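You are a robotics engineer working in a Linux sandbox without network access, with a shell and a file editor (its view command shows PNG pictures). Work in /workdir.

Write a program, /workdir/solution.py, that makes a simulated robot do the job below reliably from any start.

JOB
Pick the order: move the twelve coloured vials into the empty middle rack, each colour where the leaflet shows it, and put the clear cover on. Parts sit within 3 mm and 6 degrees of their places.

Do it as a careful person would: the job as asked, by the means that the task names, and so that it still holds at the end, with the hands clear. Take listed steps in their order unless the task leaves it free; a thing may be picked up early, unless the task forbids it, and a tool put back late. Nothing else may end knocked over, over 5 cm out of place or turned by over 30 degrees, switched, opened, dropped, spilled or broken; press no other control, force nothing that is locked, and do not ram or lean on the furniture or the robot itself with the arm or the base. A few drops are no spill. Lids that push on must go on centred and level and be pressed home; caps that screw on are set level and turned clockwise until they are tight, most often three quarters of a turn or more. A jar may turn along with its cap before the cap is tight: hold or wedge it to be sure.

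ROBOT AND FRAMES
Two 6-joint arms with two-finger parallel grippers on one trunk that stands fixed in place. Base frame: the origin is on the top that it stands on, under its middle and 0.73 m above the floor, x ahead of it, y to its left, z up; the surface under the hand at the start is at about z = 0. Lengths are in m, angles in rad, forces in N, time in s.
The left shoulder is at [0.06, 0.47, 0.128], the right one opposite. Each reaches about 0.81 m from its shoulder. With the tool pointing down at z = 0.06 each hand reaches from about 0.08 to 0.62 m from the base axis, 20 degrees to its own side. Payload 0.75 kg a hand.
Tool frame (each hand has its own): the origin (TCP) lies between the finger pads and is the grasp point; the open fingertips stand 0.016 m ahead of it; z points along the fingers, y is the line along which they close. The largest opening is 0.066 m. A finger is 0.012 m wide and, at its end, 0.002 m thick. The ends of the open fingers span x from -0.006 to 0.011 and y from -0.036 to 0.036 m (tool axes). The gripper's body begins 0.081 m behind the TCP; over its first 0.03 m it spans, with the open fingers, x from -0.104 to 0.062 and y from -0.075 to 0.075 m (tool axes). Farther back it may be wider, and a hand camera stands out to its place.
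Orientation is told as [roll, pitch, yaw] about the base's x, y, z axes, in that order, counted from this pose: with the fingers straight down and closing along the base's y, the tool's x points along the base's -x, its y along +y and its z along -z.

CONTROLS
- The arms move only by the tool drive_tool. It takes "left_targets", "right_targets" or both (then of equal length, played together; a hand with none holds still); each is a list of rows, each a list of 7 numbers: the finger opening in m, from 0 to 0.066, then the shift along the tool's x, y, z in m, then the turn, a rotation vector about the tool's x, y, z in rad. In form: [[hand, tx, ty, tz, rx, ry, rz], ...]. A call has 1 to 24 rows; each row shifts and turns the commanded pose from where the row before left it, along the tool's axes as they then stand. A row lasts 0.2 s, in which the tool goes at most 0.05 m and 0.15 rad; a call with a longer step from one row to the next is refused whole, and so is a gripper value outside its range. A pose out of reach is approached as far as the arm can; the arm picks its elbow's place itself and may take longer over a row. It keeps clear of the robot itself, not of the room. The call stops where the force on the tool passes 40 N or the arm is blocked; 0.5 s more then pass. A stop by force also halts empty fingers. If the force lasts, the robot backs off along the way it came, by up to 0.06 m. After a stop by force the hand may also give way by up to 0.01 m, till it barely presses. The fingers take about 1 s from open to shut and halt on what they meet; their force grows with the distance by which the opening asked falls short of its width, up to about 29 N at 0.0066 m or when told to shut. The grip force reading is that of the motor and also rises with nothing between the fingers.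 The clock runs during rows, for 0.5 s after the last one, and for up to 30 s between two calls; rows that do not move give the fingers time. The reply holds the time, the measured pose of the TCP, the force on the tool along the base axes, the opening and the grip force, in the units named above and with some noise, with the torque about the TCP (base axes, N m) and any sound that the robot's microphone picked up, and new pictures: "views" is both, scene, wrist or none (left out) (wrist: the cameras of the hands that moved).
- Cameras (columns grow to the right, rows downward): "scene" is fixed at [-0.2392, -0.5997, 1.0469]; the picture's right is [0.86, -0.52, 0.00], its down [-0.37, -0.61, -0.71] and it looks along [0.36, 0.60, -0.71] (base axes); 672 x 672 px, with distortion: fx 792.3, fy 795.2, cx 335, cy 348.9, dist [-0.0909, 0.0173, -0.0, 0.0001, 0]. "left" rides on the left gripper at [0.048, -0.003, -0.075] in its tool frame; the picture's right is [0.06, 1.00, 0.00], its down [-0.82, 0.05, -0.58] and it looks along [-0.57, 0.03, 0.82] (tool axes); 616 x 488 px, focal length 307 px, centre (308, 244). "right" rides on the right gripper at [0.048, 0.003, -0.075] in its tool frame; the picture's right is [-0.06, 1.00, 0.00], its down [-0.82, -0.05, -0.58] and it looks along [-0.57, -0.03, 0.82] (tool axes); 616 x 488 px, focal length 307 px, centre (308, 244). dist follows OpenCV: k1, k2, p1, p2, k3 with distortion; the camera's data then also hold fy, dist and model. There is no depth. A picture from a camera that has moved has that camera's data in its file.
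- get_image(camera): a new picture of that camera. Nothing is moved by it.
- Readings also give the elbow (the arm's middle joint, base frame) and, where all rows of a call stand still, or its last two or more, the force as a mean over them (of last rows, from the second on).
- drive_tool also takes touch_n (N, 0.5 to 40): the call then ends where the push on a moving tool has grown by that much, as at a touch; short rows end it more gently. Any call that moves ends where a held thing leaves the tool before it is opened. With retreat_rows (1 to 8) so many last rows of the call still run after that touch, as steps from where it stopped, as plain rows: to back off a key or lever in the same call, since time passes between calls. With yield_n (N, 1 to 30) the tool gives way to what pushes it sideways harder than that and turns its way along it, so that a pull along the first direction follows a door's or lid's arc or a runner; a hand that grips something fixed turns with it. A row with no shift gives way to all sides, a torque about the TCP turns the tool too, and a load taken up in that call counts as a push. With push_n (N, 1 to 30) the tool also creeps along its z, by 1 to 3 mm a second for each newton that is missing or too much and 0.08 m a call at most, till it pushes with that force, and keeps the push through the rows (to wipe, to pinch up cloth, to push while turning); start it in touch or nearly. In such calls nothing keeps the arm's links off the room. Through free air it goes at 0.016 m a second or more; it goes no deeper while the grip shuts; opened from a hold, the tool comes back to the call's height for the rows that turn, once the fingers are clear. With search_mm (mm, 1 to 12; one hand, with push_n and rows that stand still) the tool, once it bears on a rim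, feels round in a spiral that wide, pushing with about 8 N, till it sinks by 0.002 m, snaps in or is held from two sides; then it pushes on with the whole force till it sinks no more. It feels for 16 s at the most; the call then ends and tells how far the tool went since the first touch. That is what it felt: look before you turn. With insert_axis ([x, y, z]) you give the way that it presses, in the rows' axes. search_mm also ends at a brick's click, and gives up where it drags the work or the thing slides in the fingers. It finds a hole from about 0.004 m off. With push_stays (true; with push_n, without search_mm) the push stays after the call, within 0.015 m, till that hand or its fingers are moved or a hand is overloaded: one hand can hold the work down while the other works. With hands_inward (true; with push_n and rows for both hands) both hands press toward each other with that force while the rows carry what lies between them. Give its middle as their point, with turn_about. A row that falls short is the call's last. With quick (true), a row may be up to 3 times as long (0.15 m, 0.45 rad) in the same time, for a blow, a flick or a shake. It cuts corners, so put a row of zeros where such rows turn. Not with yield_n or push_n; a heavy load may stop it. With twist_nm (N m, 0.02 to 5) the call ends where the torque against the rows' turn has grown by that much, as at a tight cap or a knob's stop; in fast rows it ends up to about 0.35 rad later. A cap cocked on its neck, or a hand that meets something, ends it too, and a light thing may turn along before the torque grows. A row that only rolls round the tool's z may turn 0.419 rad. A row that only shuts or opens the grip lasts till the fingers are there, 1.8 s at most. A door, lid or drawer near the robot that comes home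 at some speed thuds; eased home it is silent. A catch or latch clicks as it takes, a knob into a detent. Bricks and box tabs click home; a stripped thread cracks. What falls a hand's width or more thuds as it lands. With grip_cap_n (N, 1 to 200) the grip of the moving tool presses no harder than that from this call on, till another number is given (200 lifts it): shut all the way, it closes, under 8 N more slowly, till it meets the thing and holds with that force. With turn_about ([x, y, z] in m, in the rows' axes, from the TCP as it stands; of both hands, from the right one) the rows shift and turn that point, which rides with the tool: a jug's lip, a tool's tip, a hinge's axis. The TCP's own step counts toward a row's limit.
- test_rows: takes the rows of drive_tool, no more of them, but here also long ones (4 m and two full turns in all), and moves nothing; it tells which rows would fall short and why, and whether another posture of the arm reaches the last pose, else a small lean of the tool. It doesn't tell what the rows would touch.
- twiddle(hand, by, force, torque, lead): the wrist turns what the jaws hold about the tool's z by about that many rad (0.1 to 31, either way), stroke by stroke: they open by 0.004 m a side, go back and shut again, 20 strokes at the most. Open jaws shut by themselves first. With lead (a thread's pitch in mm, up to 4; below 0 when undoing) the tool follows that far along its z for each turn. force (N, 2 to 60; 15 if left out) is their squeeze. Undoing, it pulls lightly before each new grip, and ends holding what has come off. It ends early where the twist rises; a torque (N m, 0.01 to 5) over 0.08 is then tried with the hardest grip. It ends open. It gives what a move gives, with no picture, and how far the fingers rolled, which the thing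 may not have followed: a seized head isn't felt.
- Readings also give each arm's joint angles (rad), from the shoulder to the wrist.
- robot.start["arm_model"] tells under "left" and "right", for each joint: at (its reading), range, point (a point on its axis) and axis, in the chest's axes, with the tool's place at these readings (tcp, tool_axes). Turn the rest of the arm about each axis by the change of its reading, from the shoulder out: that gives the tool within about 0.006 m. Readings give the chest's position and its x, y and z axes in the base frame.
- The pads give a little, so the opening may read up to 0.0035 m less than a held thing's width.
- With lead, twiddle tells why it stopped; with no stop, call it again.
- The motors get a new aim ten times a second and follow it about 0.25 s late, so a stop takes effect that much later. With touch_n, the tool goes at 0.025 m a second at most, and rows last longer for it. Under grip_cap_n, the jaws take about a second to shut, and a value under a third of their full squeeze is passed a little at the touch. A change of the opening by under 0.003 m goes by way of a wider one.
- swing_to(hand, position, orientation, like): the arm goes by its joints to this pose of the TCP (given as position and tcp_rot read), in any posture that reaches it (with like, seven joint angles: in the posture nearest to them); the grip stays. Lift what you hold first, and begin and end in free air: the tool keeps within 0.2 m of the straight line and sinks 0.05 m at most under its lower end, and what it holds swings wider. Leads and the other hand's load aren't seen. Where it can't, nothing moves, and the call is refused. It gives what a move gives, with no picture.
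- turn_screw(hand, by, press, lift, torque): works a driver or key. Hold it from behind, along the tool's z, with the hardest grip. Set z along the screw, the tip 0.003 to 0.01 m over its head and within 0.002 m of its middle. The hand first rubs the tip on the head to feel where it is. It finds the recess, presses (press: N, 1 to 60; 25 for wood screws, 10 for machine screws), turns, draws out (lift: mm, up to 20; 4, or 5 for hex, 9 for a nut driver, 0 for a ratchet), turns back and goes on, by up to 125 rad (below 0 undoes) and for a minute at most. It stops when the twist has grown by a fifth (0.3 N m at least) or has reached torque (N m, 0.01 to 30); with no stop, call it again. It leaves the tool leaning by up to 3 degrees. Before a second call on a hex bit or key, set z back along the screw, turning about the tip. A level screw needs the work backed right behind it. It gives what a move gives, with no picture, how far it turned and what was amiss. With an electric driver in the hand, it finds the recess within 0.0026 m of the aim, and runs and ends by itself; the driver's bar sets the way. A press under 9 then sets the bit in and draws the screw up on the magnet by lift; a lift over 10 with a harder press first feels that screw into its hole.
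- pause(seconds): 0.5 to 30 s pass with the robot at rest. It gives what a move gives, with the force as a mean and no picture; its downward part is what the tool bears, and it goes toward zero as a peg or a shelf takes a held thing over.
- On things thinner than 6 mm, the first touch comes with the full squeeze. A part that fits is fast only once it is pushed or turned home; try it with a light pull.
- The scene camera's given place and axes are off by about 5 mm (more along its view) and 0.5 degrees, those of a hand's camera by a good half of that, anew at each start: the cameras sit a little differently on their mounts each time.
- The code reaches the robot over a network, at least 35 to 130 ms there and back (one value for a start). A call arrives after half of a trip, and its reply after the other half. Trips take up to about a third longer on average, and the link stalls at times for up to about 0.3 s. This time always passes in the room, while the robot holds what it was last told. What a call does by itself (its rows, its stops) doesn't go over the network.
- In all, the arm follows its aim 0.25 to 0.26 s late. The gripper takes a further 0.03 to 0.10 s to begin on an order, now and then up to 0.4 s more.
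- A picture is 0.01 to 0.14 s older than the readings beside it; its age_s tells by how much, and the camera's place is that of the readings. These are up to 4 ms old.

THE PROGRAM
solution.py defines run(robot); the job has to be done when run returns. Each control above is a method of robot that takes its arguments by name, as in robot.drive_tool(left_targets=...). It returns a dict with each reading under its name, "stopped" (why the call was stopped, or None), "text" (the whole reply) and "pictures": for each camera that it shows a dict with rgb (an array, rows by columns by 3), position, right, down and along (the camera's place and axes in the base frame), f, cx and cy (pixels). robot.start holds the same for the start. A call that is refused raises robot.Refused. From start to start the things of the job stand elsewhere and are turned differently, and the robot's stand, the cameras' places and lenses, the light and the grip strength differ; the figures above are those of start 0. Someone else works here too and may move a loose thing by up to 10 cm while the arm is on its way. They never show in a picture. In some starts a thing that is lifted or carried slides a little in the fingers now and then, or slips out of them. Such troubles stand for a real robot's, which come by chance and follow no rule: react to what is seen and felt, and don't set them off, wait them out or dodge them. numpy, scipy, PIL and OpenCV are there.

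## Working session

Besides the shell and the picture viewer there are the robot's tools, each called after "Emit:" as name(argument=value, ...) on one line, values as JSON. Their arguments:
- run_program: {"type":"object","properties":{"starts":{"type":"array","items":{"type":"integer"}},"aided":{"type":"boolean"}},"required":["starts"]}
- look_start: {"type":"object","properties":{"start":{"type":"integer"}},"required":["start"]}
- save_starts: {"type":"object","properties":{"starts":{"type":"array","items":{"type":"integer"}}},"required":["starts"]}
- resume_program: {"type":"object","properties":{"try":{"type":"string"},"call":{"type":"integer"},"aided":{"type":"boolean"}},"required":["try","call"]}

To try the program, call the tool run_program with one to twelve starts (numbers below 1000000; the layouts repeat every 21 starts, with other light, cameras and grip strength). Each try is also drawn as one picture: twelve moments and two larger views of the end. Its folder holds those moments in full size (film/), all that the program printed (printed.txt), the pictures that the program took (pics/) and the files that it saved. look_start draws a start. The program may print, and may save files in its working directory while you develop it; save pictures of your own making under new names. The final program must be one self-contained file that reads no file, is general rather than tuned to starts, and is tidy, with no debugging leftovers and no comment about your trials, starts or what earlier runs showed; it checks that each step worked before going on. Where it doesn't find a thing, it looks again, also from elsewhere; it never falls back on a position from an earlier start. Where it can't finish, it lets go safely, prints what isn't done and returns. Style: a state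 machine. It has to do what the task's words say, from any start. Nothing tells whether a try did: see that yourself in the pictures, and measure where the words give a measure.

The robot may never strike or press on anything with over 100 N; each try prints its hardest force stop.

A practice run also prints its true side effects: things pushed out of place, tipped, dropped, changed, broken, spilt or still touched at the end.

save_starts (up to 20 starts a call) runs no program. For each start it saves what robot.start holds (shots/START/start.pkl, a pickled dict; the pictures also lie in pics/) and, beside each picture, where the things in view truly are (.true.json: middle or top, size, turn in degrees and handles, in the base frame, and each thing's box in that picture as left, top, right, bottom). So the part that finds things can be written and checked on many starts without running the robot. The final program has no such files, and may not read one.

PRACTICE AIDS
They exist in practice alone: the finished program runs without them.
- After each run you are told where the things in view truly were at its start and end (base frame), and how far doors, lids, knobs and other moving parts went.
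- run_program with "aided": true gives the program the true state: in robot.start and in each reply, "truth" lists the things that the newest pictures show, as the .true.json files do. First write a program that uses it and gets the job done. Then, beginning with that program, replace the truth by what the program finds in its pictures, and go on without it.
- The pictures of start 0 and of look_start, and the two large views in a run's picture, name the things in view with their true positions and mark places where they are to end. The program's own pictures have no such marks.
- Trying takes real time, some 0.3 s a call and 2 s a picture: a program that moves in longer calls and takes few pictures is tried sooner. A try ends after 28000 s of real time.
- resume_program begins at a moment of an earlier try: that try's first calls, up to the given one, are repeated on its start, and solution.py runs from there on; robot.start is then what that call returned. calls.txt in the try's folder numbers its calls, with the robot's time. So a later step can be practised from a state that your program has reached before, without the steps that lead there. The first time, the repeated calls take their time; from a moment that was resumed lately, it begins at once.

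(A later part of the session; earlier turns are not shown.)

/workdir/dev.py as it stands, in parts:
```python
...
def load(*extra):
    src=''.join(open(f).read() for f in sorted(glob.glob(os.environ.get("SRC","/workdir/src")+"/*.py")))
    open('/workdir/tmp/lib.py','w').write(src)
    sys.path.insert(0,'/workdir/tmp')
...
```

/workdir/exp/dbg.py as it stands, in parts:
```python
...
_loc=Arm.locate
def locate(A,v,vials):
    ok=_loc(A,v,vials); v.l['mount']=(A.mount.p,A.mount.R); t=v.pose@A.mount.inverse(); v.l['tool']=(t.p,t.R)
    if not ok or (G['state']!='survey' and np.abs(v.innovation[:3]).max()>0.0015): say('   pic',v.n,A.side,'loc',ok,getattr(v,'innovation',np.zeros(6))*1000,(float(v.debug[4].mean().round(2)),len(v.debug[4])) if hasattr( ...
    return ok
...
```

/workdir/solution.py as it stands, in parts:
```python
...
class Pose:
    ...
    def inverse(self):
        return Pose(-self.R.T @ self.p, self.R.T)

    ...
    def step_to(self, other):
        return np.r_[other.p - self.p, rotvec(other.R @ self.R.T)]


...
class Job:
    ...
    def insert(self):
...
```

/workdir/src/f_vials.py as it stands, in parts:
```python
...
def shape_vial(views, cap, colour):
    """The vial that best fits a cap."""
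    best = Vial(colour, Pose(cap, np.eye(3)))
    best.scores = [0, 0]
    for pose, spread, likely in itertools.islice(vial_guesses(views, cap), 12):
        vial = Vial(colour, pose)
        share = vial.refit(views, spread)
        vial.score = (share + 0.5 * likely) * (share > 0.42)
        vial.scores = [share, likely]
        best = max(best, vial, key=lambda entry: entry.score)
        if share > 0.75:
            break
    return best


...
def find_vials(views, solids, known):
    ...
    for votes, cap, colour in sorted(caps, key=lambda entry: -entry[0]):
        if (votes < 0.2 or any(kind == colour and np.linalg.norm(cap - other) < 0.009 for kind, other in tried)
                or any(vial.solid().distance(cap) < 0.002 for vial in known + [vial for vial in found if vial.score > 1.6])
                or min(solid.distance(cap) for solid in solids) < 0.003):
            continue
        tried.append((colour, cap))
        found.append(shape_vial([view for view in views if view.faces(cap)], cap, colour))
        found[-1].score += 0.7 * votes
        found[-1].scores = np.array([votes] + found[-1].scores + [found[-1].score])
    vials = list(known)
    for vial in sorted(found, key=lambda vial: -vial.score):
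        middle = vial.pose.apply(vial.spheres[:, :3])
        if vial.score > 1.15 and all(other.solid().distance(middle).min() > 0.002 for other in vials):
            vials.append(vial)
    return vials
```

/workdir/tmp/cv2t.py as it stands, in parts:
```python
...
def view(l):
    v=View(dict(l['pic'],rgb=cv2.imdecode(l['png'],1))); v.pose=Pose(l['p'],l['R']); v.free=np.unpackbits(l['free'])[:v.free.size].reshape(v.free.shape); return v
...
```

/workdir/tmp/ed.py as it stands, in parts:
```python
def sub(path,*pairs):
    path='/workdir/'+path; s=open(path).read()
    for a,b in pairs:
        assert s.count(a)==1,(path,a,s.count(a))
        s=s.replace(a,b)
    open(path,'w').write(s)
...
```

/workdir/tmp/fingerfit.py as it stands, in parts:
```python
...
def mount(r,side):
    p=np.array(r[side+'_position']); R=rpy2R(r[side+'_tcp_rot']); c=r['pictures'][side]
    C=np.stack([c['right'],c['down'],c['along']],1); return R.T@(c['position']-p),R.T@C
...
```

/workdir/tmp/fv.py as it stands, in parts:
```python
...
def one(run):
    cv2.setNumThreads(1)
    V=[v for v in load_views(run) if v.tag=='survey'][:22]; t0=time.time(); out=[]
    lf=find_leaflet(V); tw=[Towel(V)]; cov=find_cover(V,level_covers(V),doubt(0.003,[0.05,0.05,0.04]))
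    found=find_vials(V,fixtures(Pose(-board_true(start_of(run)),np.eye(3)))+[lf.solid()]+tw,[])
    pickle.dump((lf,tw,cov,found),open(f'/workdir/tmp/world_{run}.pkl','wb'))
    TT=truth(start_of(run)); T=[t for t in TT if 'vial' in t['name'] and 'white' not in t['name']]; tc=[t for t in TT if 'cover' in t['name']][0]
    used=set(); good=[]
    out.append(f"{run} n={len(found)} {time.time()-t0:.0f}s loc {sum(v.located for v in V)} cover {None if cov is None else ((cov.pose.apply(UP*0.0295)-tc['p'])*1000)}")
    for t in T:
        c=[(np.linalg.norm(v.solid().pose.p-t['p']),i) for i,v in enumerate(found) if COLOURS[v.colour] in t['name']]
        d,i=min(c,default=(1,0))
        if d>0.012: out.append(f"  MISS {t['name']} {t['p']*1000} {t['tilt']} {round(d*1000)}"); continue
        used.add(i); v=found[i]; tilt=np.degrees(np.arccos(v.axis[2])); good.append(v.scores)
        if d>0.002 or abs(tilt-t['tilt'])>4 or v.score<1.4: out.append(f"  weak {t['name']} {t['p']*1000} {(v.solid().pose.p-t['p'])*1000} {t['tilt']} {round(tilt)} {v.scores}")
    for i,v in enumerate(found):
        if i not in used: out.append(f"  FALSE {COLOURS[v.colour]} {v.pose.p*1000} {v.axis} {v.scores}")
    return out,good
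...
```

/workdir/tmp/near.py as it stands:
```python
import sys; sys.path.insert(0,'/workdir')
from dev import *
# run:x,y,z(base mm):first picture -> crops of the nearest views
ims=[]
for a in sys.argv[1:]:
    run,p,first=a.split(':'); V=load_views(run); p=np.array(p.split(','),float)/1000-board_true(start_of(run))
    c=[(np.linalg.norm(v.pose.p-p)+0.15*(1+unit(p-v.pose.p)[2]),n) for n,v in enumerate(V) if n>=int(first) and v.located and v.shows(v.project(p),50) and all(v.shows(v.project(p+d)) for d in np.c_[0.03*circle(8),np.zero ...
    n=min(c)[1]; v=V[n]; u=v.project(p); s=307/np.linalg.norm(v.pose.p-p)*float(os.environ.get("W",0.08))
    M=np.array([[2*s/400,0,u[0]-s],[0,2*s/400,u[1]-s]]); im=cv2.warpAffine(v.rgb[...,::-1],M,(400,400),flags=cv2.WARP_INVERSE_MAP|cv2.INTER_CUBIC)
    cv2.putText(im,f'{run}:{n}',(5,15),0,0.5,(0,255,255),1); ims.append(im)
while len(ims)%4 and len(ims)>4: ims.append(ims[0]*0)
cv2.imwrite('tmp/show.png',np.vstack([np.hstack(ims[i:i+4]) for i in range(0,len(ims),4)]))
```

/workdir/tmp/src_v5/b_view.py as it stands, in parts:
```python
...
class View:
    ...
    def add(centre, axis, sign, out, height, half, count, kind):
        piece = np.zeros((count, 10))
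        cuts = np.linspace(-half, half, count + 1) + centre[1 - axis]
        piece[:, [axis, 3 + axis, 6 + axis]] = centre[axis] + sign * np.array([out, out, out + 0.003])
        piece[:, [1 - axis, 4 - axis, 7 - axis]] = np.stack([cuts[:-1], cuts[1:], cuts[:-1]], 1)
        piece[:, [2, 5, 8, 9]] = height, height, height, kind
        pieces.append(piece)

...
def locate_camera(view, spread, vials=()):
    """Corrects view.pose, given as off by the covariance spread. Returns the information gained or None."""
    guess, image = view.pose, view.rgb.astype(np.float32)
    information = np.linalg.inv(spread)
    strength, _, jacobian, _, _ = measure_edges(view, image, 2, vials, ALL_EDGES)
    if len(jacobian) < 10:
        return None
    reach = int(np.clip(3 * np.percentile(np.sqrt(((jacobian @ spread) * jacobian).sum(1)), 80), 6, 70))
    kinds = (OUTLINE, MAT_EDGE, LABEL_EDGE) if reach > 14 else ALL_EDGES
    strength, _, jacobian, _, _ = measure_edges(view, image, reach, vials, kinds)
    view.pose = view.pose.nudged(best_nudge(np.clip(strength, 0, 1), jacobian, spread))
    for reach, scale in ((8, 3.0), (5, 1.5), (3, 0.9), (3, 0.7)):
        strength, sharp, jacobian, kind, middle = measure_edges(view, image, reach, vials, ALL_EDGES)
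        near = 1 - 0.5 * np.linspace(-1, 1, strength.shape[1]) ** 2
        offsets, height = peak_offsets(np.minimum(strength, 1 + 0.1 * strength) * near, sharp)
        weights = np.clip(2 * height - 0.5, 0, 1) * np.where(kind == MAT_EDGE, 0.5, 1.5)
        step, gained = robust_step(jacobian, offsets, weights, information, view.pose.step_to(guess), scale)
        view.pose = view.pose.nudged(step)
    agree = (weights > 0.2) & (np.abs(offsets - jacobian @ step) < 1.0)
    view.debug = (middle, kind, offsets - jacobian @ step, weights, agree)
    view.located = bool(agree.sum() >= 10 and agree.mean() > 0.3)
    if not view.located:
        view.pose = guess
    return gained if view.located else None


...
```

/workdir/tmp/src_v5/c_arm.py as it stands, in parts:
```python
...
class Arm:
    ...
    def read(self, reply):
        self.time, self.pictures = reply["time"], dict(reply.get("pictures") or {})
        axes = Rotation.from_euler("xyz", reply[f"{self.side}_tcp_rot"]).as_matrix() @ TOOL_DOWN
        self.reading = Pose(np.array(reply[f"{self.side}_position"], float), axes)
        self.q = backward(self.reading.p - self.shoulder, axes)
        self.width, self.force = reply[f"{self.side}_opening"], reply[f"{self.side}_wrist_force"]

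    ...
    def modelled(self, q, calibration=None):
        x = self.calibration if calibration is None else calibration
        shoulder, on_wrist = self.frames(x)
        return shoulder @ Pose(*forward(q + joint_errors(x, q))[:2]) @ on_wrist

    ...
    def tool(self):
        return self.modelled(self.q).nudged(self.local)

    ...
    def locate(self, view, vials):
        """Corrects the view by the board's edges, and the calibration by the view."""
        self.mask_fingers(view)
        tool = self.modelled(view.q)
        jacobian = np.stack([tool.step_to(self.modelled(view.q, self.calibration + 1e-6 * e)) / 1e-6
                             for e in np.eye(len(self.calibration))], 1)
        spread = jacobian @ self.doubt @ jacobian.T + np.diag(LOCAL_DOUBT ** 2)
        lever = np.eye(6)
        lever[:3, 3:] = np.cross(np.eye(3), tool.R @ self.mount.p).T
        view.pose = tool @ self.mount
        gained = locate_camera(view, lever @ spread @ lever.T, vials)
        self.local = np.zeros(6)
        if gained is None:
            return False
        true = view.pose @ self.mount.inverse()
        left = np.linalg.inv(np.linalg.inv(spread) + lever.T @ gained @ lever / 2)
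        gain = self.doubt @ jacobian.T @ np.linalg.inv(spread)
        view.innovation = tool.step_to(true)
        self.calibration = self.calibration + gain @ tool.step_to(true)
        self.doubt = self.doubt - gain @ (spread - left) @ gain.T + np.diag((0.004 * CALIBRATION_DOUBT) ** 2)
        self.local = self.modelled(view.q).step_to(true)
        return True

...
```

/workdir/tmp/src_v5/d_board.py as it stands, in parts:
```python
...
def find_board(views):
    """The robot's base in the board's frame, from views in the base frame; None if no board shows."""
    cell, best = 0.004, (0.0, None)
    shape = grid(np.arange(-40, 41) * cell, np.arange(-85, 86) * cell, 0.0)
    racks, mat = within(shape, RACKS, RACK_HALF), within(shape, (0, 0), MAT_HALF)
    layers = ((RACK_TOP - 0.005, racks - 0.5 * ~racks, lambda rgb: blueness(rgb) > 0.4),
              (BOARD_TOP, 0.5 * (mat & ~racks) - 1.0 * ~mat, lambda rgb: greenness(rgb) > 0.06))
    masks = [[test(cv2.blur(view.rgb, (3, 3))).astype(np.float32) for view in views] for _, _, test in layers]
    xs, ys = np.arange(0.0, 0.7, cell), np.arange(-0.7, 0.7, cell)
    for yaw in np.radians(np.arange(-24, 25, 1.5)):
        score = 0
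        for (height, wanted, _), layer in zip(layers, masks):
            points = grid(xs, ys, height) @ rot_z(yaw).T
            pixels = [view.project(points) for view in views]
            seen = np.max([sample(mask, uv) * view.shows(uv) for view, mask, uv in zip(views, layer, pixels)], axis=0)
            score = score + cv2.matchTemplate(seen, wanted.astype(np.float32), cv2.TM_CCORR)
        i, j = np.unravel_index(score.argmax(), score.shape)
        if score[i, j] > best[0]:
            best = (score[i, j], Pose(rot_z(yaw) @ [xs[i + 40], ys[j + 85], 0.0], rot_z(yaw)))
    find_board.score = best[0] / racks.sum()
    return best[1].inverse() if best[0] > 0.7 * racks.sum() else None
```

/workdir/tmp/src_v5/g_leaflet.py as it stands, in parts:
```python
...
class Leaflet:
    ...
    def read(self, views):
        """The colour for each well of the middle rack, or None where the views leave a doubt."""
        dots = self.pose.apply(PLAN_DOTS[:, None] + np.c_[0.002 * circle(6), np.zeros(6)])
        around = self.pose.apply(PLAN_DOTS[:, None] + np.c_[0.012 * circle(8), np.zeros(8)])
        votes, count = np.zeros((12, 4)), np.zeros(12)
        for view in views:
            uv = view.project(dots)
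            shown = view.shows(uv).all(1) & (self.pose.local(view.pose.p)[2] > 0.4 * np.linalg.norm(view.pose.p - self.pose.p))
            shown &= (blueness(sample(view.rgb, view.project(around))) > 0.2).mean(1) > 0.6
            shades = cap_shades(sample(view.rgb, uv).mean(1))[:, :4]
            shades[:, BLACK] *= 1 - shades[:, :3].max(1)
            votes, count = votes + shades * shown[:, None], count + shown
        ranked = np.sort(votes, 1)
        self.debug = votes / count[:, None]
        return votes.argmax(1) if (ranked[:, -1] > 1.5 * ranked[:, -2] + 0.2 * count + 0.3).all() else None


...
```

Emit:
run_program(starts=[252,264,266,272,275,279], aided=true)

```text
start 252: the program ran to its end; ended at 1139 s after 708 calls; force stops 0; side effects: none; picture: runs/021_start252/film.png
truly, at the start (base frame, m): red capped vial middle [0.433, 0.291, 0.024], turned -55.0 degrees; black capped vial middle [0.35, 0.335, 0.035], turned -76.0 degrees; green capped vial middle [0.449, 0.23, 0.006], turned 87.0 degrees; yellow capped vial middle [0.323, 0.275, 0.035], turned -68.0 degrees; yellow capped vial middle [0.257, 0.335, 0.035], turned -139.0 degrees; green capped vial middle [0.131, 0.345, 0.006], turned -92.0 degrees; red capped vial middle [0.18, 0.414, 0.024], turned 42.0 degrees; black capped vial middle [0.203, 0.245, 0.035], turned -88.0 degrees; black capped vial middle [0.375, -0.032, 0.032], turned -75.0 degrees; red capped vial middle [0.363, -0.187, 0.032], turned 175.0 degrees; green capped vial middle [0.309, 0.0, 0.032], turned 124.0 degrees; yellow capped vial middle [0.386, 0.019, 0.032], turned 111.0 degrees; clear rack cover middle [0.2, -0.083, 0.038], turned -29.0 degrees; yellow towel middle [0.245, -0.376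, 0.027], its own corners [[0.169, -0.306, 0.007], [0.253, -0.398, 0.003], [0.308, -0.494, 0.003], [0.19, -0.336, 0.027]], 21% lying open; white capped vial middle [0.323, 0.305, 0.035], turned -122.0 degrees; white capped vial middle [0.323, 0.245, 0.035], turned -81.0 degrees
truly, at the end (base frame, m): red capped vial middle [0.318, 0.135, 0.035], turned -79.0 degrees; black capped vial middle [0.29, 0.104, 0.035], turned -2.0 degrees; green capped vial middle [0.264, 0.104, 0.035], turned -36.0 degrees; yellow capped vial middle [0.318, 0.105, 0.035], turned -54.0 degrees; yellow capped vial middle [0.291, 0.044, 0.035], turned 127.0 degrees; green capped vial middle [0.291, 0.135, 0.035], turned -146.0 degrees; red capped vial middle [0.291, 0.074, 0.035], turned -55.0 degrees; black capped vial middle [0.263, 0.075, 0.035], turned -102.0 degrees; black capped vial middle [0.264, 0.045, 0.035], turned -102.0 degrees; red capped vial middle [0.318, 0.044, 0.035], turned 146.0 degrees; green capped vial middle [0.318, 0.075, 0.035], turned 97.0 degrees; yellow capped vial middle [0.264, 0.135, 0.035], turned 169.0 degrees; clear rack cover middle [0.292, 0.089, 0.053], turned -90.0 degrees; yellow towel middle [0.245, -0.376, 0.027], its own corners [[0.169, -0.306, 0.007], [0.253, -0.398, 0.003], [0.308, -0.494, 0.003], [0.19, -0.336, 0.027]], 21% lying open; white capped vial middle [0.231, 0.335, 0.035], turned -101.0 degrees; white capped vial middle [0.323, 0.335, 0.035], turned -153.0 degrees
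PUT_COVER: TEST: the held thing left the tool
PUT_COVER: TEST: the held thing left the tool
PUT_COVER: TEST: the held thing left the tool
The order is picked and covered.

start 264: the program ran to its end; ended at 1686 s after 823 calls; force stops 0; side effects: none; picture: runs/021_start264/film.png
truly, at the start (base frame, m): red capped vial middle [0.482, 0.341, 0.024], turned -56.0 degrees; black capped vial middle [0.4, 0.335, 0.035], turned -76.0 degrees; green capped vial middle [0.4, 0.245, 0.035], turned -134.0 degrees; yellow capped vial middle [0.373, 0.275, 0.035], turned -68.0 degrees; yellow capped vial middle [0.307, 0.335, 0.035], turned -139.0 degrees; green capped vial middle [0.195, 0.325, 0.024], turned 86.0 degrees; red capped vial middle [0.215, 0.375, 0.032], turned -23.0 degrees; black capped vial middle [0.253, 0.245, 0.035], turned -88.0 degrees; black capped vial middle [0.46, 0.031, 0.032], turned -12.0 degrees; red capped vial middle [0.336, -0.054, 0.032], turned 28.0 degrees; green capped vial middle [0.346, 0.0, 0.032], turned -19.0 degrees; yellow capped vial middle [0.424, 0.05, 0.032], turned 9.0 degrees; clear rack cover middle [0.212, -0.124, 0.038], turned 117.0 degrees; yellow towel middle [0.295, -0.376, 0.027], its own corners [[0.219, -0.306, 0.007], [0.303, -0.398, 0.003], [0.358, -0.494, 0.003], [0.24, -0.336, 0.027]], 21% lying open; white capped vial middle [0.307, 0.305, 0.035], turned -99.0 degrees; white capped vial middle [0.307, 0.275, 0.035], turned -66.0 degrees
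truly, at the end (base frame, m): red capped vial middle [0.367, 0.135, 0.035], turned -81.0 degrees; black capped vial middle [0.313, 0.075, 0.035], turned 11.0 degrees; green capped vial middle [0.34, 0.135, 0.035], turned -132.0 degrees; yellow capped vial middle [0.367, 0.105, 0.035], turned -69.0 degrees; yellow capped vial middle [0.313, 0.135, 0.035], turned -96.0 degrees; green capped vial middle [0.313, 0.105, 0.035], turned -9.0 degrees; red capped vial middle [0.34, 0.075, 0.035], turned -126.0 degrees; black capped vial middle [0.313, 0.045, 0.035], turned -101.0 degrees; black capped vial middle [0.34, 0.105, 0.035], turned 63.0 degrees; red capped vial middle [0.367, 0.045, 0.035], turned -4.0 degrees; green capped vial middle [0.367, 0.075, 0.035], turned -56.0 degrees; yellow capped vial middle [0.34, 0.045, 0.035], turned 101.0 degrees; clear rack cover middle [0.151, -0.02, 0.029], turned 99.0 degrees; yellow towel middle [0.295, -0.376, 0.027], its own corners [[0.219, -0.306, 0.007], [0.303, -0.398, 0.003], [0.358, -0.494, 0.003], [0.24, -0.336, 0.027]], 21% lying open; white capped vial middle [0.281, 0.335, 0.035], turned -101.0 degrees; white capped vial middle [0.254, 0.305, 0.035], turned -134.0 degrees
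PUT_COVER: TEST: the held thing left the tool
PUT_COVER: TEST: the held thing left the tool
CHOOSE_COVER: the cover cannot be reached
SEEK_COVER: the cover is not in sight
SEEK_COVER: the cover is not in sight
SEEK_COVER: the cover is not in sight
SEEK_COVER: the cover is not in sight
SEEK_COVER: the cover is not in sight
SEEK_COVER: the cover is not in sight
SEEK_COVER: the cover is not in sight
SEEK_COVER: the cover is not in sight
Not done: the cover is not on.

start 266: the program ran to its end; ended at 2007 s after 1017 calls; force stops 0; side effects: none; picture: runs/021_start266/film.png
truly, at the start (base frame, m): red capped vial middle [0.448, 0.204, 0.012], turned 37.0 degrees; black capped vial middle [0.35, 0.285, 0.035], turned -76.0 degrees; green capped vial middle [0.35, 0.195, 0.035], turned -134.0 degrees; yellow capped vial middle [0.323, 0.225, 0.035], turned -68.0 degrees; yellow capped vial middle [0.257, 0.285, 0.035], turned -139.0 degrees; green capped vial middle [0.187, 0.319, 0.032], turned 179.0 degrees; red capped vial middle [0.131, 0.301, 0.006], turned 84.0 degrees; black capped vial middle [0.203, 0.195, 0.035], turned -88.0 degrees; black capped vial middle [0.448, -0.116, 0.015], turned 79.0 degrees; red capped vial middle [0.339, -0.26, 0.032], turned -111.0 degrees; green capped vial middle [0.257, -0.28, 0.024], turned -162.0 degrees; yellow capped vial middle [0.454, -0.154, 0.006], turned -93.0 degrees; clear rack cover middle [0.126, -0.135, 0.035], turned -63.0 degrees; white capped vial middle [0.35, -0.115, 0.035], turned -94.0 degrees; white capped vial middle [0.377, -0.115, 0.035], turned -35.0 degrees; white capped vial middle [0.377, -0.145, 0.035], turned -51.0 degrees
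truly, at the end (base frame, m): red capped vial middle [0.29, 0.024, 0.035], turned 73.0 degrees; black capped vial middle [0.263, 0.024, 0.035], turned -79.0 degrees; green capped vial middle [0.29, 0.084, 0.035], turned -134.0 degrees; yellow capped vial middle [0.317, 0.055, 0.035], turned -68.0 degrees; yellow capped vial middle [0.263, 0.084, 0.035], turned -96.0 degrees; green capped vial middle [0.263, 0.054, 0.035], turned 88.0 degrees; red capped vial middle [0.317, 0.085, 0.035], turned -164.0 degrees; black capped vial middle [0.29, 0.054, 0.035], turned -99.0 degrees; black capped vial middle [0.263, -0.006, 0.035], turned 136.0 degrees; red capped vial middle [0.318, -0.006, 0.035], turned -65.0 degrees; green capped vial middle [0.317, 0.024, 0.035], turned -137.0 degrees; yellow capped vial middle [0.29, -0.006, 0.035], turned 28.0 degrees; clear rack cover middle [0.106, -0.018, 0.029], turned -80.0 degrees; yellow towel middle [0.245, -0.426, 0.027], its own corners [[0.169, -0.356, 0.007], [0.253, -0.448, 0.003], [0.308, -0.544, 0.003], [0.19, -0.386, 0.027]], 21% lying open; white capped vial middle [0.23, 0.284, 0.035], turned -101.0 degrees; white capped vial middle [0.323, 0.286, 0.035], turned -152.0 degrees
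PUT_COVER: TEST: the held thing left the tool
SEEK_COVER: the cover is not in sight
SEEK_COVER: the cover is not in sight
SEEK_COVER: the cover is not in sight
SEEK_COVER: the cover is not in sight
SEEK_COVER: the cover is not in sight
SEEK_COVER: the cover is not in sight
SEEK_COVER: the cover is not in sight
SEEK_COVER: the cover is not in sight
SEEK_COVER: the cover is not in sight
SEEK_COVER: the cover is not in sight
Not done: the cover is not on.

start 272: the program ran to its end; ended at 1056 s after 684 calls; force stops 0; side effects: none; picture: runs/021_start272/film.png
truly, at the start (base frame, m): red capped vial middle [0.412, 0.288, 0.032], turned 91.0 degrees; black capped vial middle [0.35, 0.335, 0.035], turned -76.0 degrees; green capped vial middle [0.35, 0.245, 0.035], turned -134.0 degrees; yellow capped vial middle [0.323, 0.275, 0.035], turned -68.0 degrees; yellow capped vial middle [0.257, 0.335, 0.035], turned -139.0 degrees; green capped vial middle [0.23, 0.305, 0.035], turned -71.0 degrees; red capped vial middle [0.132, 0.344, 0.024], turned -173.0 degrees; black capped vial middle [0.131, 0.259, 0.006], turned 93.0 degrees; black capped vial middle [0.41, -0.122, 0.032], turned -110.0 degrees; red capped vial middle [0.202, -0.047, 0.032], turned 69.0 degrees; green capped vial middle [0.329, -0.008, 0.014], turned 178.0 degrees; yellow capped vial middle [0.33, -0.24, 0.01], turned 179.0 degrees; clear rack cover middle [0.177, -0.168, 0.038], turned -155.0 degrees; white capped vial middle [0.377, 0.335, 0.035], turned -123.0 degrees; white capped vial middle [0.323, 0.335, 0.035], turned -152.0 degrees; white capped vial middle [0.35, 0.305, 0.035], turned -58.0 degrees
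truly, at the end (base frame, m): red capped vial middle [0.317, 0.135, 0.035], turned 33.0 degrees; black capped vial middle [0.263, 0.074, 0.035], turned -11.0 degrees; green capped vial middle [0.29, 0.135, 0.035], turned -132.0 degrees; yellow capped vial middle [0.317, 0.105, 0.035], turned -69.0 degrees; yellow capped vial middle [0.263, 0.135, 0.035], turned -97.0 degrees; green capped vial middle [0.264, 0.105, 0.035], turned -73.0 degrees; red capped vial middle [0.29, 0.075, 0.035], turned 161.0 degrees; black capped vial middle [0.29, 0.105, 0.035], turned 171.0 degrees; black capped vial middle [0.263, 0.044, 0.035], turned -109.0 degrees; red capped vial middle [0.317, 0.044, 0.035], turned 56.0 degrees; green capped vial middle [0.317, 0.074, 0.035], turned -56.0 degrees; yellow capped vial middle [0.29, 0.045, 0.035], turned -171.0 degrees; clear rack cover middle [0.291, 0.089, 0.053], turned -90.0 degrees; yellow towel middle [0.245, -0.376, 0.027], its own corners [[0.169, -0.306, 0.007], [0.253, -0.398, 0.003], [0.308, -0.494, 0.003], [0.19, -0.336, 0.027]], 21% lying open; white capped vial middle [0.323, 0.335, 0.035], turned -152.0 degrees; white capped vial middle [0.23, 0.335, 0.035], turned -101.0 degrees
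PUT_COVER: TEST: the held thing left the tool
PUT_COVER: TEST: the held thing left the tool
PUT_COVER: TEST: the held thing left the tool
The order is picked and covered.

start 275: the program ran to its end; ended at 1799 s after 902 calls; force stops 0; side effects: none; picture: runs/021_start275/film.png
truly, at the start (base frame, m): red capped vial middle [0.427, 0.105, 0.035], turned -118.0 degrees; black capped vial middle [0.4, 0.135, 0.035], turned -76.0 degrees; green capped vial middle [0.4, 0.045, 0.035], turned -134.0 degrees; yellow capped vial middle [0.373, 0.075, 0.035], turned -68.0 degrees; yellow capped vial middle [0.307, 0.135, 0.035], turned -139.0 degrees; green capped vial middle [0.28, 0.105, 0.035], turned -71.0 degrees; red capped vial middle [0.213, 0.189, 0.032], turned 86.0 degrees; black capped vial middle [0.253, 0.045, 0.035], turned -88.0 degrees; black capped vial middle [0.486, -0.215, 0.024], turned -148.0 degrees; red capped vial middle [0.288, -0.398, 0.032], turned 159.0 degrees; green capped vial middle [0.382, -0.444, 0.006], turned 4.0 degrees; yellow capped vial middle [0.327, -0.318, 0.032], turned -83.0 degrees; clear rack cover middle [0.245, -0.295, 0.038], turned 100.0 degrees; white capped vial middle [0.28, 0.045, 0.035], turned -64.0 degrees; white capped vial middle [0.28, 0.075, 0.035], turned -25.0 degrees; white capped vial middle [0.307, 0.075, 0.035], turned -66.0 degrees
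truly, at the end (base frame, m): red capped vial middle [0.34, -0.124, 0.035], turned -56.0 degrees; black capped vial middle [0.313, -0.124, 0.035], turned -123.0 degrees; green capped vial middle [0.312, -0.094, 0.035], turned -124.0 degrees; yellow capped vial middle [0.367, -0.094, 0.035], turned -18.0 degrees; yellow capped vial middle [0.313, -0.064, 0.035], turned -42.0 degrees; green capped vial middle [0.34, -0.064, 0.035], turned -88.0 degrees; red capped vial middle [0.366, -0.064, 0.035], turned 85.0 degrees; black capped vial middle [0.339, -0.094, 0.035], turned -101.0 degrees; black capped vial middle [0.312, -0.154, 0.035], turned 169.0 degrees; red capped vial middle [0.366, -0.155, 0.035], turned -124.0 degrees; green capped vial middle [0.366, -0.124, 0.035], turned -78.0 degrees; yellow capped vial middle [0.339, -0.154, 0.035], turned -113.0 degrees; clear rack cover middle [0.328, -0.257, 0.045], turned -158.0 degrees; yellow towel middle [0.295, -0.576, 0.027], its own corners [[0.219, -0.506, 0.007], [0.303, -0.598, 0.003], [0.358, -0.694, 0.003], [0.24, -0.536, 0.027]], 21% lying open; white capped vial middle [0.4, -0.355, 0.035], turned -145.0 degrees; white capped vial middle [0.373, -0.325, 0.035], turned -36.0 degrees
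PUT_COVER: TEST: the held thing left the tool
TAKE: the thing to take is not where it was
PUT_COVER: TEST: the held thing left the tool
SEEK_COVER: the cover is not in sight
SEEK_COVER: the cover is not in sight
SEEK_COVER: the cover is not in sight
SEEK_COVER: the cover is not in sight
SEEK_COVER: the cover is not in sight
SEEK_COVER: the cover is not in sight
SEEK_COVER: the cover is not in sight
SEEK_COVER: the cover is not in sight
Not done: the cover is not on.

start 279: the program ran to its end; ended at 978 s after 636 calls; force stops 0; side effects: none; picture: runs/021_start279/film.png
truly, at the start (base frame, m): red capped vial middle [0.459, 0.156, 0.032], turned -28.0 degrees; black capped vial middle [0.4, 0.235, 0.035], turned -76.0 degrees; green capped vial middle [0.4, 0.145, 0.035], turned -134.0 degrees; yellow capped vial middle [0.373, 0.175, 0.035], turned -68.0 degrees; yellow capped vial middle [0.307, 0.235, 0.035], turned -139.0 degrees; green capped vial middle [0.215, 0.191, 0.032], turned 118.0 degrees; red capped vial middle [0.249, 0.285, 0.032], turned -86.0 degrees; black capped vial middle [0.253, 0.145, 0.035], turned -88.0 degrees; black capped vial middle [0.51, -0.274, 0.024], turned 110.0 degrees; red capped vial middle [0.367, -0.131, 0.032], turned -143.0 degrees; green capped vial middle [0.373, -0.165, 0.035], turned -145.0 degrees; yellow capped vial middle [0.431, -0.043, 0.032], turned 164.0 degrees; clear rack cover middle [0.261, -0.184, 0.038], turned -6.0 degrees; white capped vial middle [0.373, 0.205, 0.035], turned -121.0 degrees; white capped vial middle [0.373, 0.235, 0.035], turned -152.0 degrees; white capped vial middle [0.4, 0.205, 0.035], turned -58.0 degrees
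truly, at the end (base frame, m): red capped vial middle [0.34, -0.025, 0.035], turned -76.0 degrees; black capped vial middle [0.313, -0.025, 0.035], turned -78.0 degrees; green capped vial middle [0.34, 0.035, 0.035], turned -136.0 degrees; yellow capped vial middle [0.367, 0.005, 0.035], turned -54.0 degrees; yellow capped vial middle [0.313, 0.034, 0.035], turned -101.0 degrees; green capped vial middle [0.313, 0.005, 0.035], turned -11.0 degrees; red capped vial middle [0.367, 0.036, 0.035], turned -99.0 degrees; black capped vial middle [0.341, 0.004, 0.035], turned -101.0 degrees; black capped vial middle [0.314, -0.055, 0.035], turned 96.0 degrees; red capped vial middle [0.367, -0.055, 0.035], turned -101.0 degrees; green capped vial middle [0.368, -0.025, 0.035], turned -40.0 degrees; yellow capped vial middle [0.341, -0.056, 0.035], turned 167.0 degrees; clear rack cover middle [0.34, -0.01, 0.053], turned 90.0 degrees; yellow towel middle [0.295, -0.475, 0.027], its own corners [[0.219, -0.405, 0.007], [0.303, -0.498, 0.003], [0.358, -0.594, 0.003], [0.24, -0.436, 0.027]], 21% lying open; white capped vial middle [0.28, 0.235, 0.035], turned -101.0 degrees; white capped vial middle [0.399, -0.256, 0.035], turned -145.0 degrees
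PUT_COVER: TEST: the held thing left the tool
TAKE: TEST: the held thing left the tool
PUT_COVER: TEST: the held thing left the tool
The order is picked and covered.
```

```bash
cd /workdir; for s in 252 264 266 272 275 279; do echo == $s; python3 - <<E
import pickle,numpy as np
D=pickle.load(open('runs/021_start$s/log.pkl','rb')); last=None
for n,l in enumerate(D['log']):
    t=[t for t in l['truth'] if 'cover' in t['name']]
    if t:
        c=(np.round((np.array(t[0]['centre'])-D['board'])*1000).astype(int).tolist(),t[0]['yaw'],t[0]['tilt'])
        if c!=last: print('  ',n,l['tag'],c); last=c
E
done
```

```text
== 252
   0 survey ([-90, -173, 38], -29.0, 0)
   118 carry ([-90, -174, 107], -29.0, 0)
   119 survey ([-72, -161, 38], -37.0, 0)
   143 carry ([-73, -160, 105], -37.0, 0)
   144 survey ([-37, -60, 58], -75.0, 38)
   174 carry ([-38, -59, 130], -75.0, 38)
   175 put_cover ([3, -2, 113], -90.0, 1)
   176 survey ([0, -12, 57], -90.0, 5)
   214 carry ([0, -13, 114], -90.0, 5)
   215 put_cover ([1, 0, 110], -90.0, 1)
   216 put_cover ([1, 2, 71], -90.0, 1)
   217 put_cover ([2, -1, 53], -90.0, 0)
== 264
   0 survey ([-128, -214, 38], 117.0, 0)
   29 carry ([-128, -214, 38], 116.0, 0)
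   41 carry ([-128, -214, 38], 117.0, 0)
   44 insert ([-128, -214, 38], 116.0, 0)
   57 carry ([-128, -214, 38], 117.0, 0)
   68 carry ([-128, -214, 38], 116.0, 0)
   94 carry ([-128, -215, 109], 117.0, 0)
   95 survey ([-92, -183, 38], 112.0, 0)
   119 carry ([-91, -182, 104], 112.0, 0)
   120 survey ([-189, -110, 29], 99.0, 155)
== 266
   0 survey ([-164, -175, 35], -63.0, 5)
   64 insert ([-165, -175, 35], -63.0, 5)
   136 carry ([-165, -175, 114], -63.0, 5)
   137 survey ([-184, -58, 29], -80.0, 155)
== 272
   0 survey ([-113, -258, 38], -155.0, 0)
   115 carry ([-117, -261, 109], -155.0, 0)
   116 survey ([-110, -243, 38], -154.0, 0)
   140 carry ([-112, -245, 109], -154.0, 0)
   141 survey ([-79, -136, 38], -131.0, 0)
   165 carry ([-80, -136, 106], -131.0, 0)
   166 survey ([-80, -136, 38], -131.0, 0)
   200 carry ([-78, -137, 109], -131.0, 0)
   201 put_cover ([-1, 4, 106], -90.0, 1)
   202 put_cover ([-2, -1, 74], -90.0, 1)
   203 put_cover ([1, -1, 53], -90.0, 0)
== 275
   0 survey ([-95, -185, 38], 100.0, 0)
   106 carry ([-96, -185, 111], 100.0, 1)
   107 survey ([-28, -62, 54], 101.0, 14)
   159 carry ([-30, -65, 123], 101.0, 14)
   160 survey ([-12, -147, 45], -158.0, 155)
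== 279
   0 survey ([-79, -174, 38], -6.0, 0)
   93 carry ([-79, -175, 108], -6.0, 0)
   94 survey ([-23, -36, 65], 63.0, 26)
   123 survey ([-27, -39, 61], 56.0, 23)
   147 carry ([-27, -41, 130], 56.0, 22)
   148 survey ([-28, -33, 68], 59.0, 26)
   188 carry ([-29, -34, 137], 59.0, 26)
   189 put_cover ([2, 0, 123], 89.0, 1)
   190 put_cover ([-1, 2, 74], 90.0, 0)
   191 put_cover ([0, 0, 53], 90.0, 0)
```

```bash
cd /workdir; grep -n -A60 "^CHECK_RACK" runs/021_start275/out.txt | grep -v -E "votes|fit pic (8|9|10[0-5])" | head -5; grep -n -E "^(CHOOSE_COVER|SEEK|TAKE|PUT|SURVEY)|TROUBLE|DROP|   cover|-> TAKE.*None|fit pic 1[2-5][0-9]" runs/021_start275/out.txt | tail -70 | head -36 | cut -c1-200; echo; grep -n -A22 "^CHOOSE_COVER" runs/014_start8/out.txt | head -34 | cut -c1-330
```

```text
268:CHECK_RACK call 490 t 639.5 real 926
269-   arrive [-0.3 -1.1 10.5] z 182
270-   arrive [-2.1 -0.2 12.6] z 184
271-   arrive [-0.3 -1.7 13.2] z 184
272-   arrive [ 0.4 -1.1  1.1] z 172
2:SURVEY call 0 t None real 1
6:TAKE call 24 t 60.0 real 120
24:TAKE call 55 t 112.6 real 181
44:TAKE call 94 t 159.4 real 249
64:TAKE call 123 t 204.7 real 307
82:TAKE call 154 t 242.4 real 363
100:TAKE call 181 t 273.2 real 409
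120:TAKE call 219 t 317.6 real 477
139:TAKE call 255 t 358.9 real 542
160:TAKE call 300 t 411.4 real 619
179:TAKE call 332 t 449.8 real 664
199:TAKE call 373 t 501.0 real 730
228:TAKE call 422 t 557.2 real 809
248:TAKE call 461 t 601.2 real 877
297:CHOOSE_COVER call 494 t 646.7 real 937
298:   -> TAKE right None [ -94.9 -185.     7.7] well 11 val -0.3 beta -0.0 hold [ 3.3  0.  60.5] tool [ -95.6 -181.7   68.2] q [ 0.8  0.   2.1 -0.1  1.  -0.9]
299:TAKE call 494 t 646.7 real 937
305:PUT_COVER call 504 t 662.8 real 958
306:   DROP at row 7 of 14 width 0.0
307:  TROUBLE Trouble('TEST: the held thing left the tool')
309:SURVEY call 505 t 666.2 real 965
311:CHOOSE_COVER call 529 t 727.2 real 1048
312:SEEK_COVER call 529 t 727.2 real 1048
319:   cover [-26.3 -63.4  53.1] [-0.2 -0.2  1. ] [(array([-28., -62.,  54.]), 14)]
320:CHOOSE_COVER call 535 t 747.1 real 1079
321:   -> TAKE right None [-20.8 -58.8  24.5] well 11 val -0.4 beta -0.0 hold [ 3.3  0.  60.5] tool [-32.7 -65.2  83.6] q [ 0.9  0.2  1.8 -0.1  0.8 -0.7]
322:TAKE call 535 t 747.1 real 1079
325:   fit pic 135 0.38 step [-0.4  1.6  0.2  0.1  0.2 28.7] tilt 14.2 err(tool) [ 0.4 -1.2  1. ] true tilt 14
326:  TROUBLE Trouble('the thing to take is not where it was')
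328:SURVEY call 538 t 763.8 real 1093
330:CHOOSE_COVER call 561 t 824.6 real 1180
331:   -> TAKE right None [-22.  -57.3  25.5] well 11 val -0.5 beta -0.0 hold [ 3.3  0.  60.5] tool [-32.4 -70.6  83.7] q [ 0.9  0.2  1.9 -0.1  0.8  2.3]
332:TAKE call 561 t 824.6 real 1180
335:   fit pic 158 0.71 step [-0.3 -0.4 -0.2 -1.1 -1.2 -2.9] tilt 14.3 err(tool) [-0.6  0.2  0. ] true tilt 14
340:PUT_COVER call 578 t 856.9 real 1226
341:   DROP at row 18 of 24 width 0.0

264:CHOOSE_COVER call 505 t 640.0 real 1023
265-   -> TAKE right None [-107.  -166.     7.6] well 11 val -0.6 beta 10.0 hold [12.2  0.  62.2] tool [-107.9 -165.3   71. ] q [ 1.1  0.3  1.8  0.2  1.  -1.4]
266-TAKE call 505 t 640.0 real 1023
267-   pic 101 right loc False [0. 0. 0. 0. 0. 0.] (0.43, 21)
268-   fit pic 101 0.72 step [-0.4 -0.5  0.4  0.5  0.7  1.8] tilt 0.1 err(tool) [0.1 0.6 0.5] true tilt 0
269-   creep r [-0.1  0.1 -0.5 -0.3 -0.2  0.7] t [-0.5 -0.5 -0.8 -0.6 -0.3  1.4] z [18. 13.  9.  6.  2. -0.] F [3. 3. 3. 2. 3. 4.]
270-CARRY call 516 t 658.0 real 1045
271-   held pic 102 0.82 step [-0.1  0.1  0.2  1.4  1.4 -1. ] tilt 0.4 err(tool) [-0.6  1.3  0. ] true tilt 0 
272-PUT_COVER call 516 t 658.0 real 1045
273-   held pic 103 0.71 step [ 0.   0.2 -0.1  3.1 -0.5 -2.9] tilt 0.4 err(tool) [ 0.4 -0.4  0.5] true tilt 1 
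274-   held pic 104 0.53 step [  1.1   3.6  -7.3  74.6 -31.6  24.8] tilt 4.2 err(tool) [-1.5 -0.2  2. ] true tilt 0 [0.32, 0.53, 0.38, 0.44, 0.2, 0.28, 0.21, 0.4]
275-CARRY call 519 t 665.1 real 1058
276-   held pic 105 0.51 step [ 0.3  0.4 -0.2  4.8 -6.8  9.8] tilt 4.3 err(tool) [-1.5 -0.1  1.5] true tilt 1 [0.51, 0.61, 0.49, 0.38, 0.33, 0.44, 0.22, 0.34]
277-   -> SET_DOWN right None [ 1.1  1.6 75.3] well 11 val 0.0 beta 5.0 hold [ 9.7 -1.4 68.6] tool [-109.6 -163.1   77.2] q [ 1.2  0.3  1.7  0.1  1.1 -1.2]
278-SET_DOWN call 519 t 665.1 real 1058
279-   held pic 106 0.76 step [  1.1  -2.2   0.8 -48.7 -16.2 -20.5] tilt 1.9 err(tool) [-0.6  0.6  0.5] true tilt 4 
280-   TEXT time: 671.8 | left_position: [0.2517, 0.4379, 0.2211] | left_tcp_rot: [0.009, 0.023, -0.043] | left_wrist_force: [1.2, -0.7, -0.9] | left_torque: [0.0, 0.02, 0.0] | left_opening: 0.0222 | left_grip_force: 0.1 | left_joint angles: [0.171, -0.532, 0.0, 2.089, -0.005, 1.609, 0.126] | left_elbow: [-0.0391, 0.4871, 0.4169
281-  TROUBLE Trouble('the right arm stopped: stopped in row 6 (right hand): the held thing left the tool; the commanded pose is now the measured one')
282-RECOVER call 522 t 671.8 real 1069
283-SURVEY call 522 t 671.8 real 1069
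284-  TROUBLE Trouble('there is no free way')
285-RECOVER call 522 t 671.8 real 1069
286-SURVEY call 522 t 671.8 real 1069
```

```bash
cd /workdir; W=0.11 python3 tmp/near.py 021_start264:151,-20,29:120 021_start266:106,-18,29:137 021_start275:328,-257,45:160 021_start275:312,-172,70:107
```

```text
(no output)
```

View /workdir/tmp/show.png

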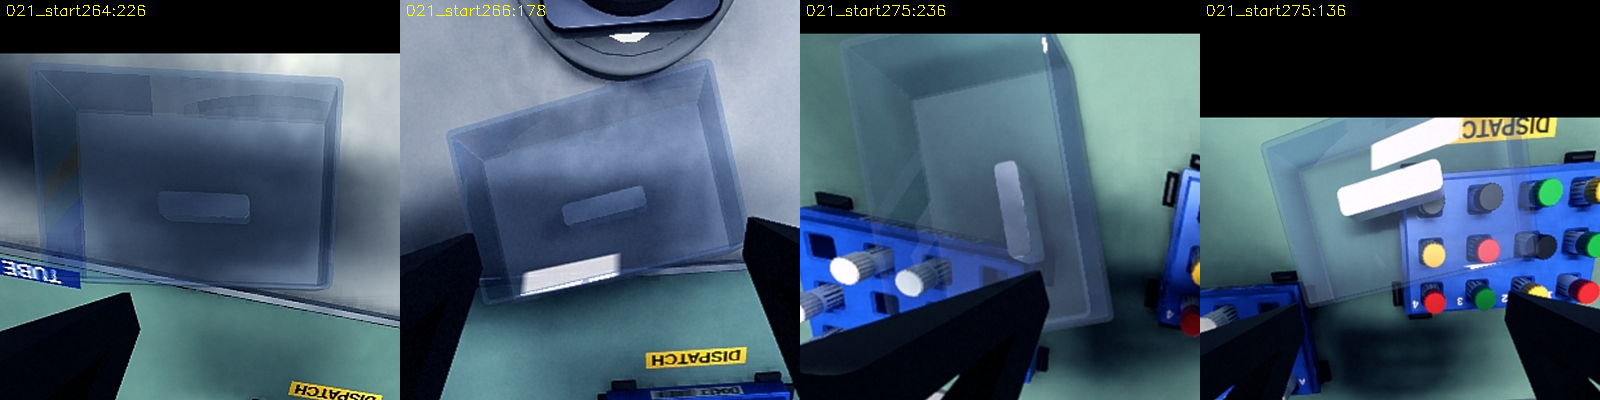

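```bash
cd /workdir; cp -r src tmp/src_v6; python3 - <<'E'
import sys; sys.path.insert(0,'tmp')
from ed import *
sub('src/b_view.py',('    view.debug = (middle, kind, offsets - jacobian @ step, weights, agree)\n',''))
sub('src/c_arm.py',('        view.innovation = tool.step_to(true)\n',''))
sub('src/d_board.py',('    find_board.score = best[0] / racks.sum()\n',''))
sub('src/f_vials.py',('    best.scores = [0, 0]\n',''),('        vial.scores = [share, likely]\n',''),
 ('        found[-1].scores = np.array([votes] + found[-1].scores + [found[-1].score])\n',''))
sub('src/g_leaflet.py',('        self.debug = votes / count[:, None]\n',''))
sub('exp/dbg.py',
("    ok=_loc(A,v,vials); ","    t0=A.modelled(v.q); ok=_loc(A,v,vials); v.innovation=t0.step_to(v.pose@A.mount.inverse()); "),
(",(float(v.debug[4].mean().round(2)),len(v.debug[4])) if hasattr(v,'debug') else '')",")"))
sub('tmp/fv.py',('good.append(v.scores)','good.append(v.score)'),('{round(tilt)} {v.scores}','{round(tilt)} {v.score:.2f}'),('{v.axis} {v.scores}','{v.axis} {v.score:.2f}'))
E
cat build.py; sed -n 175,248p src/b_view.py; cat > tmp/lint.py <<'E'
import ast,re,collections,sys
s=open('/workdir/solution.py').read(); t=ast.parse(s)
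words=collections.Counter(re.findall(r'[A-Za-z_]\w*',s))
names=set()
for n in ast.walk(t):
    if isinstance(n,(ast.FunctionDef,ast.ClassDef)): names.add(n.name)
    elif isinstance(n,ast.Name) and isinstance(n.ctx,ast.Store): names.add(n.id)
    elif isinstance(n,ast.Attribute) and isinstance(n.ctx,ast.Store): names.add(n.attr)
    elif isinstance(n,ast.alias): names.add(n.asname or n.name)
print('once',[n for n in names if words[n]==1])
for f in ast.walk(t):
    if isinstance(f,ast.FunctionDef):
        st={n.id for n in ast.walk(f) if isinstance(n,ast.Name) and isinstance(n.ctx,ast.Store)}|{a.arg for a in f.args.args}
        ld={n.id for n in ast.walk(f) if isinstance(n,ast.Name) and isinstance(n.ctx,ast.Load)}
        u=st-ld-{'_','self'}
        if u: print('unused in',f.name,u)
at={n.attr for n in ast.walk(t) if isinstance(n,ast.Attribute) and isinstance(n.ctx,ast.Store)}-{n.attr for n in ast.walk(t) if isinstance(n,ast.Attribute) and isinstance(n.ctx,ast.Load)}
print('attrs never read',at)
L=[(i+1,len(l)) for i,l in enumerate(s.splitlines()) if len(l)>120]; print(len(L),'long',L)
E
python3 build.py; python3 tmp/lint.py
```

```text
import glob,sys
src=''.join(open(f).read() for f in sorted(glob.glob('/workdir/src/*.py')))
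for f in sys.argv[1:]: src+='\n\n'+open(f).read()
open('/workdir/solution.py','w').write(src)
compile(src,'solution.py','exec')
print(len(src.splitlines()),'lines')

def behind_vials(eye, points, vials):
    """Whether the points are hidden from eye by the upright vials at (x, y, top)."""
    hidden = np.zeros(len(points), bool)
    for x, y, top in vials:
        far = (eye[:2] - points[:, :2]) * np.clip((top - points[:, 2:]) / (eye[2] - points[:, 2:]), 0, 1)
        to = np.array([x, y]) - points[:, :2]
        share = np.clip((to * far).sum(1) / ((far ** 2).sum(1) + 1e-12), 0, 1)
        hidden |= np.linalg.norm(to - share[:, None] * far, axis=1) < CAP_RADIUS + 0.001
    return hidden


def measure_edges(view, image, reach, vials, kinds):
    a3, b3, outside, kind = board_edges(view.pose.p)
    a, b, middle = view.project(a3), view.project(b3), (a3 + b3) / 2
    normal = outward_normals(a, b, view.project(outside))
    use = np.isin(kind, kinds) & (view.pose.local(middle)[:, 2] > 0.03) & (np.linalg.norm(b - a, axis=1) > 4)
    use &= unit(view.pose.p - middle)[:, 2] > 0.35
    for end, side in itertools.product((a, b), (-3, 3)):
        use &= view.shows(end + side * normal, 1)
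    use[use] = ~behind_vials(view.pose.p, middle[use], vials)
    colours = edge_profiles(image, a[use], b[use], normal[use], reach + 2)
    strength, sharp = edge_strengths(colours, kind[use])
    jacobian = np.einsum("ni,nij->nj", normal[use], view.pixel_jacobian(middle[use]))
    return strength, sharp, jacobian, kind[use], middle[use]


def locate_camera(view, spread, vials=()):
    """Corrects view.pose, given as off by the covariance spread. Returns the information gained or None."""
    guess, image = view.pose, view.rgb.astype(np.float32)
    information = np.linalg.inv(spread)
    strength, _, jacobian, _, _ = measure_edges(view, image, 2, vials, ALL_EDGES)
    if len(jacobian) < 10:
        return None
    reach = int(np.clip(3 * np.percentile(np.sqrt(((jacobian @ spread) * jacobian).sum(1)), 80), 6, 70))
    kinds = (OUTLINE, MAT_EDGE, LABEL_EDGE) if reach > 14 else ALL_EDGES
    strength, _, jacobian, _, _ = measure_edges(view, image, reach, vials, kinds)
    view.pose = view.pose.nudged(best_nudge(np.clip(strength, 0, 1), jacobian, spread))
    for reach, scale in ((8, 3.0), (5, 1.5), (3, 0.9), (3, 0.7)):
        strength, sharp, jacobian, kind, middle = measure_edges(view, image, reach, vials, ALL_EDGES)
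        near = 1 - 0.5 * np.linspace(-1, 1, strength.shape[1]) ** 2
        offsets, height = peak_offsets(np.minimum(strength, 1 + 0.1 * strength) * near, sharp)
        weights = np.clip(2 * height - 0.5, 0, 1) * np.where(kind == MAT_EDGE, 0.5, 1.5)
        step, gained = robust_step(jacobian, offsets, weights, information, view.pose.step_to(guess), scale)
        view.pose = view.pose.nudged(step)
    agree = (weights > 0.2) & (np.abs(offsets - jacobian @ step) < 1.0)
    view.located = bool(agree.sum() >= 10 and agree.mean() > 0.3)
    if not view.located:
        view.pose = guess
    return gained if view.located else None


def best_nudge(strength, jacobian, spread):
    """The step, likely under spread, that puts most edges on strong places: a random search that narrows."""
    if len(strength) == 0:
        return np.zeros(len(spread))
    rng, root = np.random.default_rng(0), np.linalg.cholesky(spread)
    moves, rows = jacobian @ root, np.arange(len(strength))
    half = strength.shape[1] // 2
    pool, blur = np.zeros((1, len(spread))), max(half / 9, 1.2)
    scatter = np.eye(len(spread))
    while blur > 1:
        wide = cv2.GaussianBlur(cv2.dilate(strength.astype(np.float32), np.ones((1, int(blur) * 2 + 1))), (0, 1), blur / 2)
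        wide[:, [0, -1]] = 0.1
        tries = np.repeat(pool, 3000 // len(pool), axis=0)
        tries = np.concatenate([pool, tries + rng.standard_normal(tries.shape) @ scatter.T])
        at = np.clip(np.rint(tries @ moves.T).astype(int) + half, 0, 2 * half)
        score = wide[rows, at].sum(1) - 0.3 * (tries ** 2).sum(1)
        pool = tries[np.argsort(-score)[:30]]
        scatter = np.linalg.cholesky(np.linalg.inv(
            moves.T @ moves / (len(moves) * (0.4 * blur) ** 2) + 4 * np.eye(len(spread))))
        blur *= 0.7
    return root @ pool[0]
1946 lines
once ['recover', 'put_cover', '__matmul__', 'carry', 'seek_cover', '__bool__', 'RED', 'choose_cover', 'GREEN', 'ELBOW_SET', 'check_cover', 'finish', 'check_rack', 'set_down']
unused in locate_camera {'middle'}
unused in fit_body {'kind'}
unused in edges {'eye', 'pose'}
unused in strengths {'kind'}
attrs never read set()
22 long [(315, 123), (395, 122), (756, 124), (932, 122), (936, 127), (937, 123), (958, 122), (1025, 132), (1030, 121), (1043, 121), (1098, 123), (1158, 127), (1169, 126), (1252, 126), (1333, 126), (1442, 121), (1501, 129), (1570, 129), (1577, 124), (1728, 128), (1771, 126), (1822, 126)]
```

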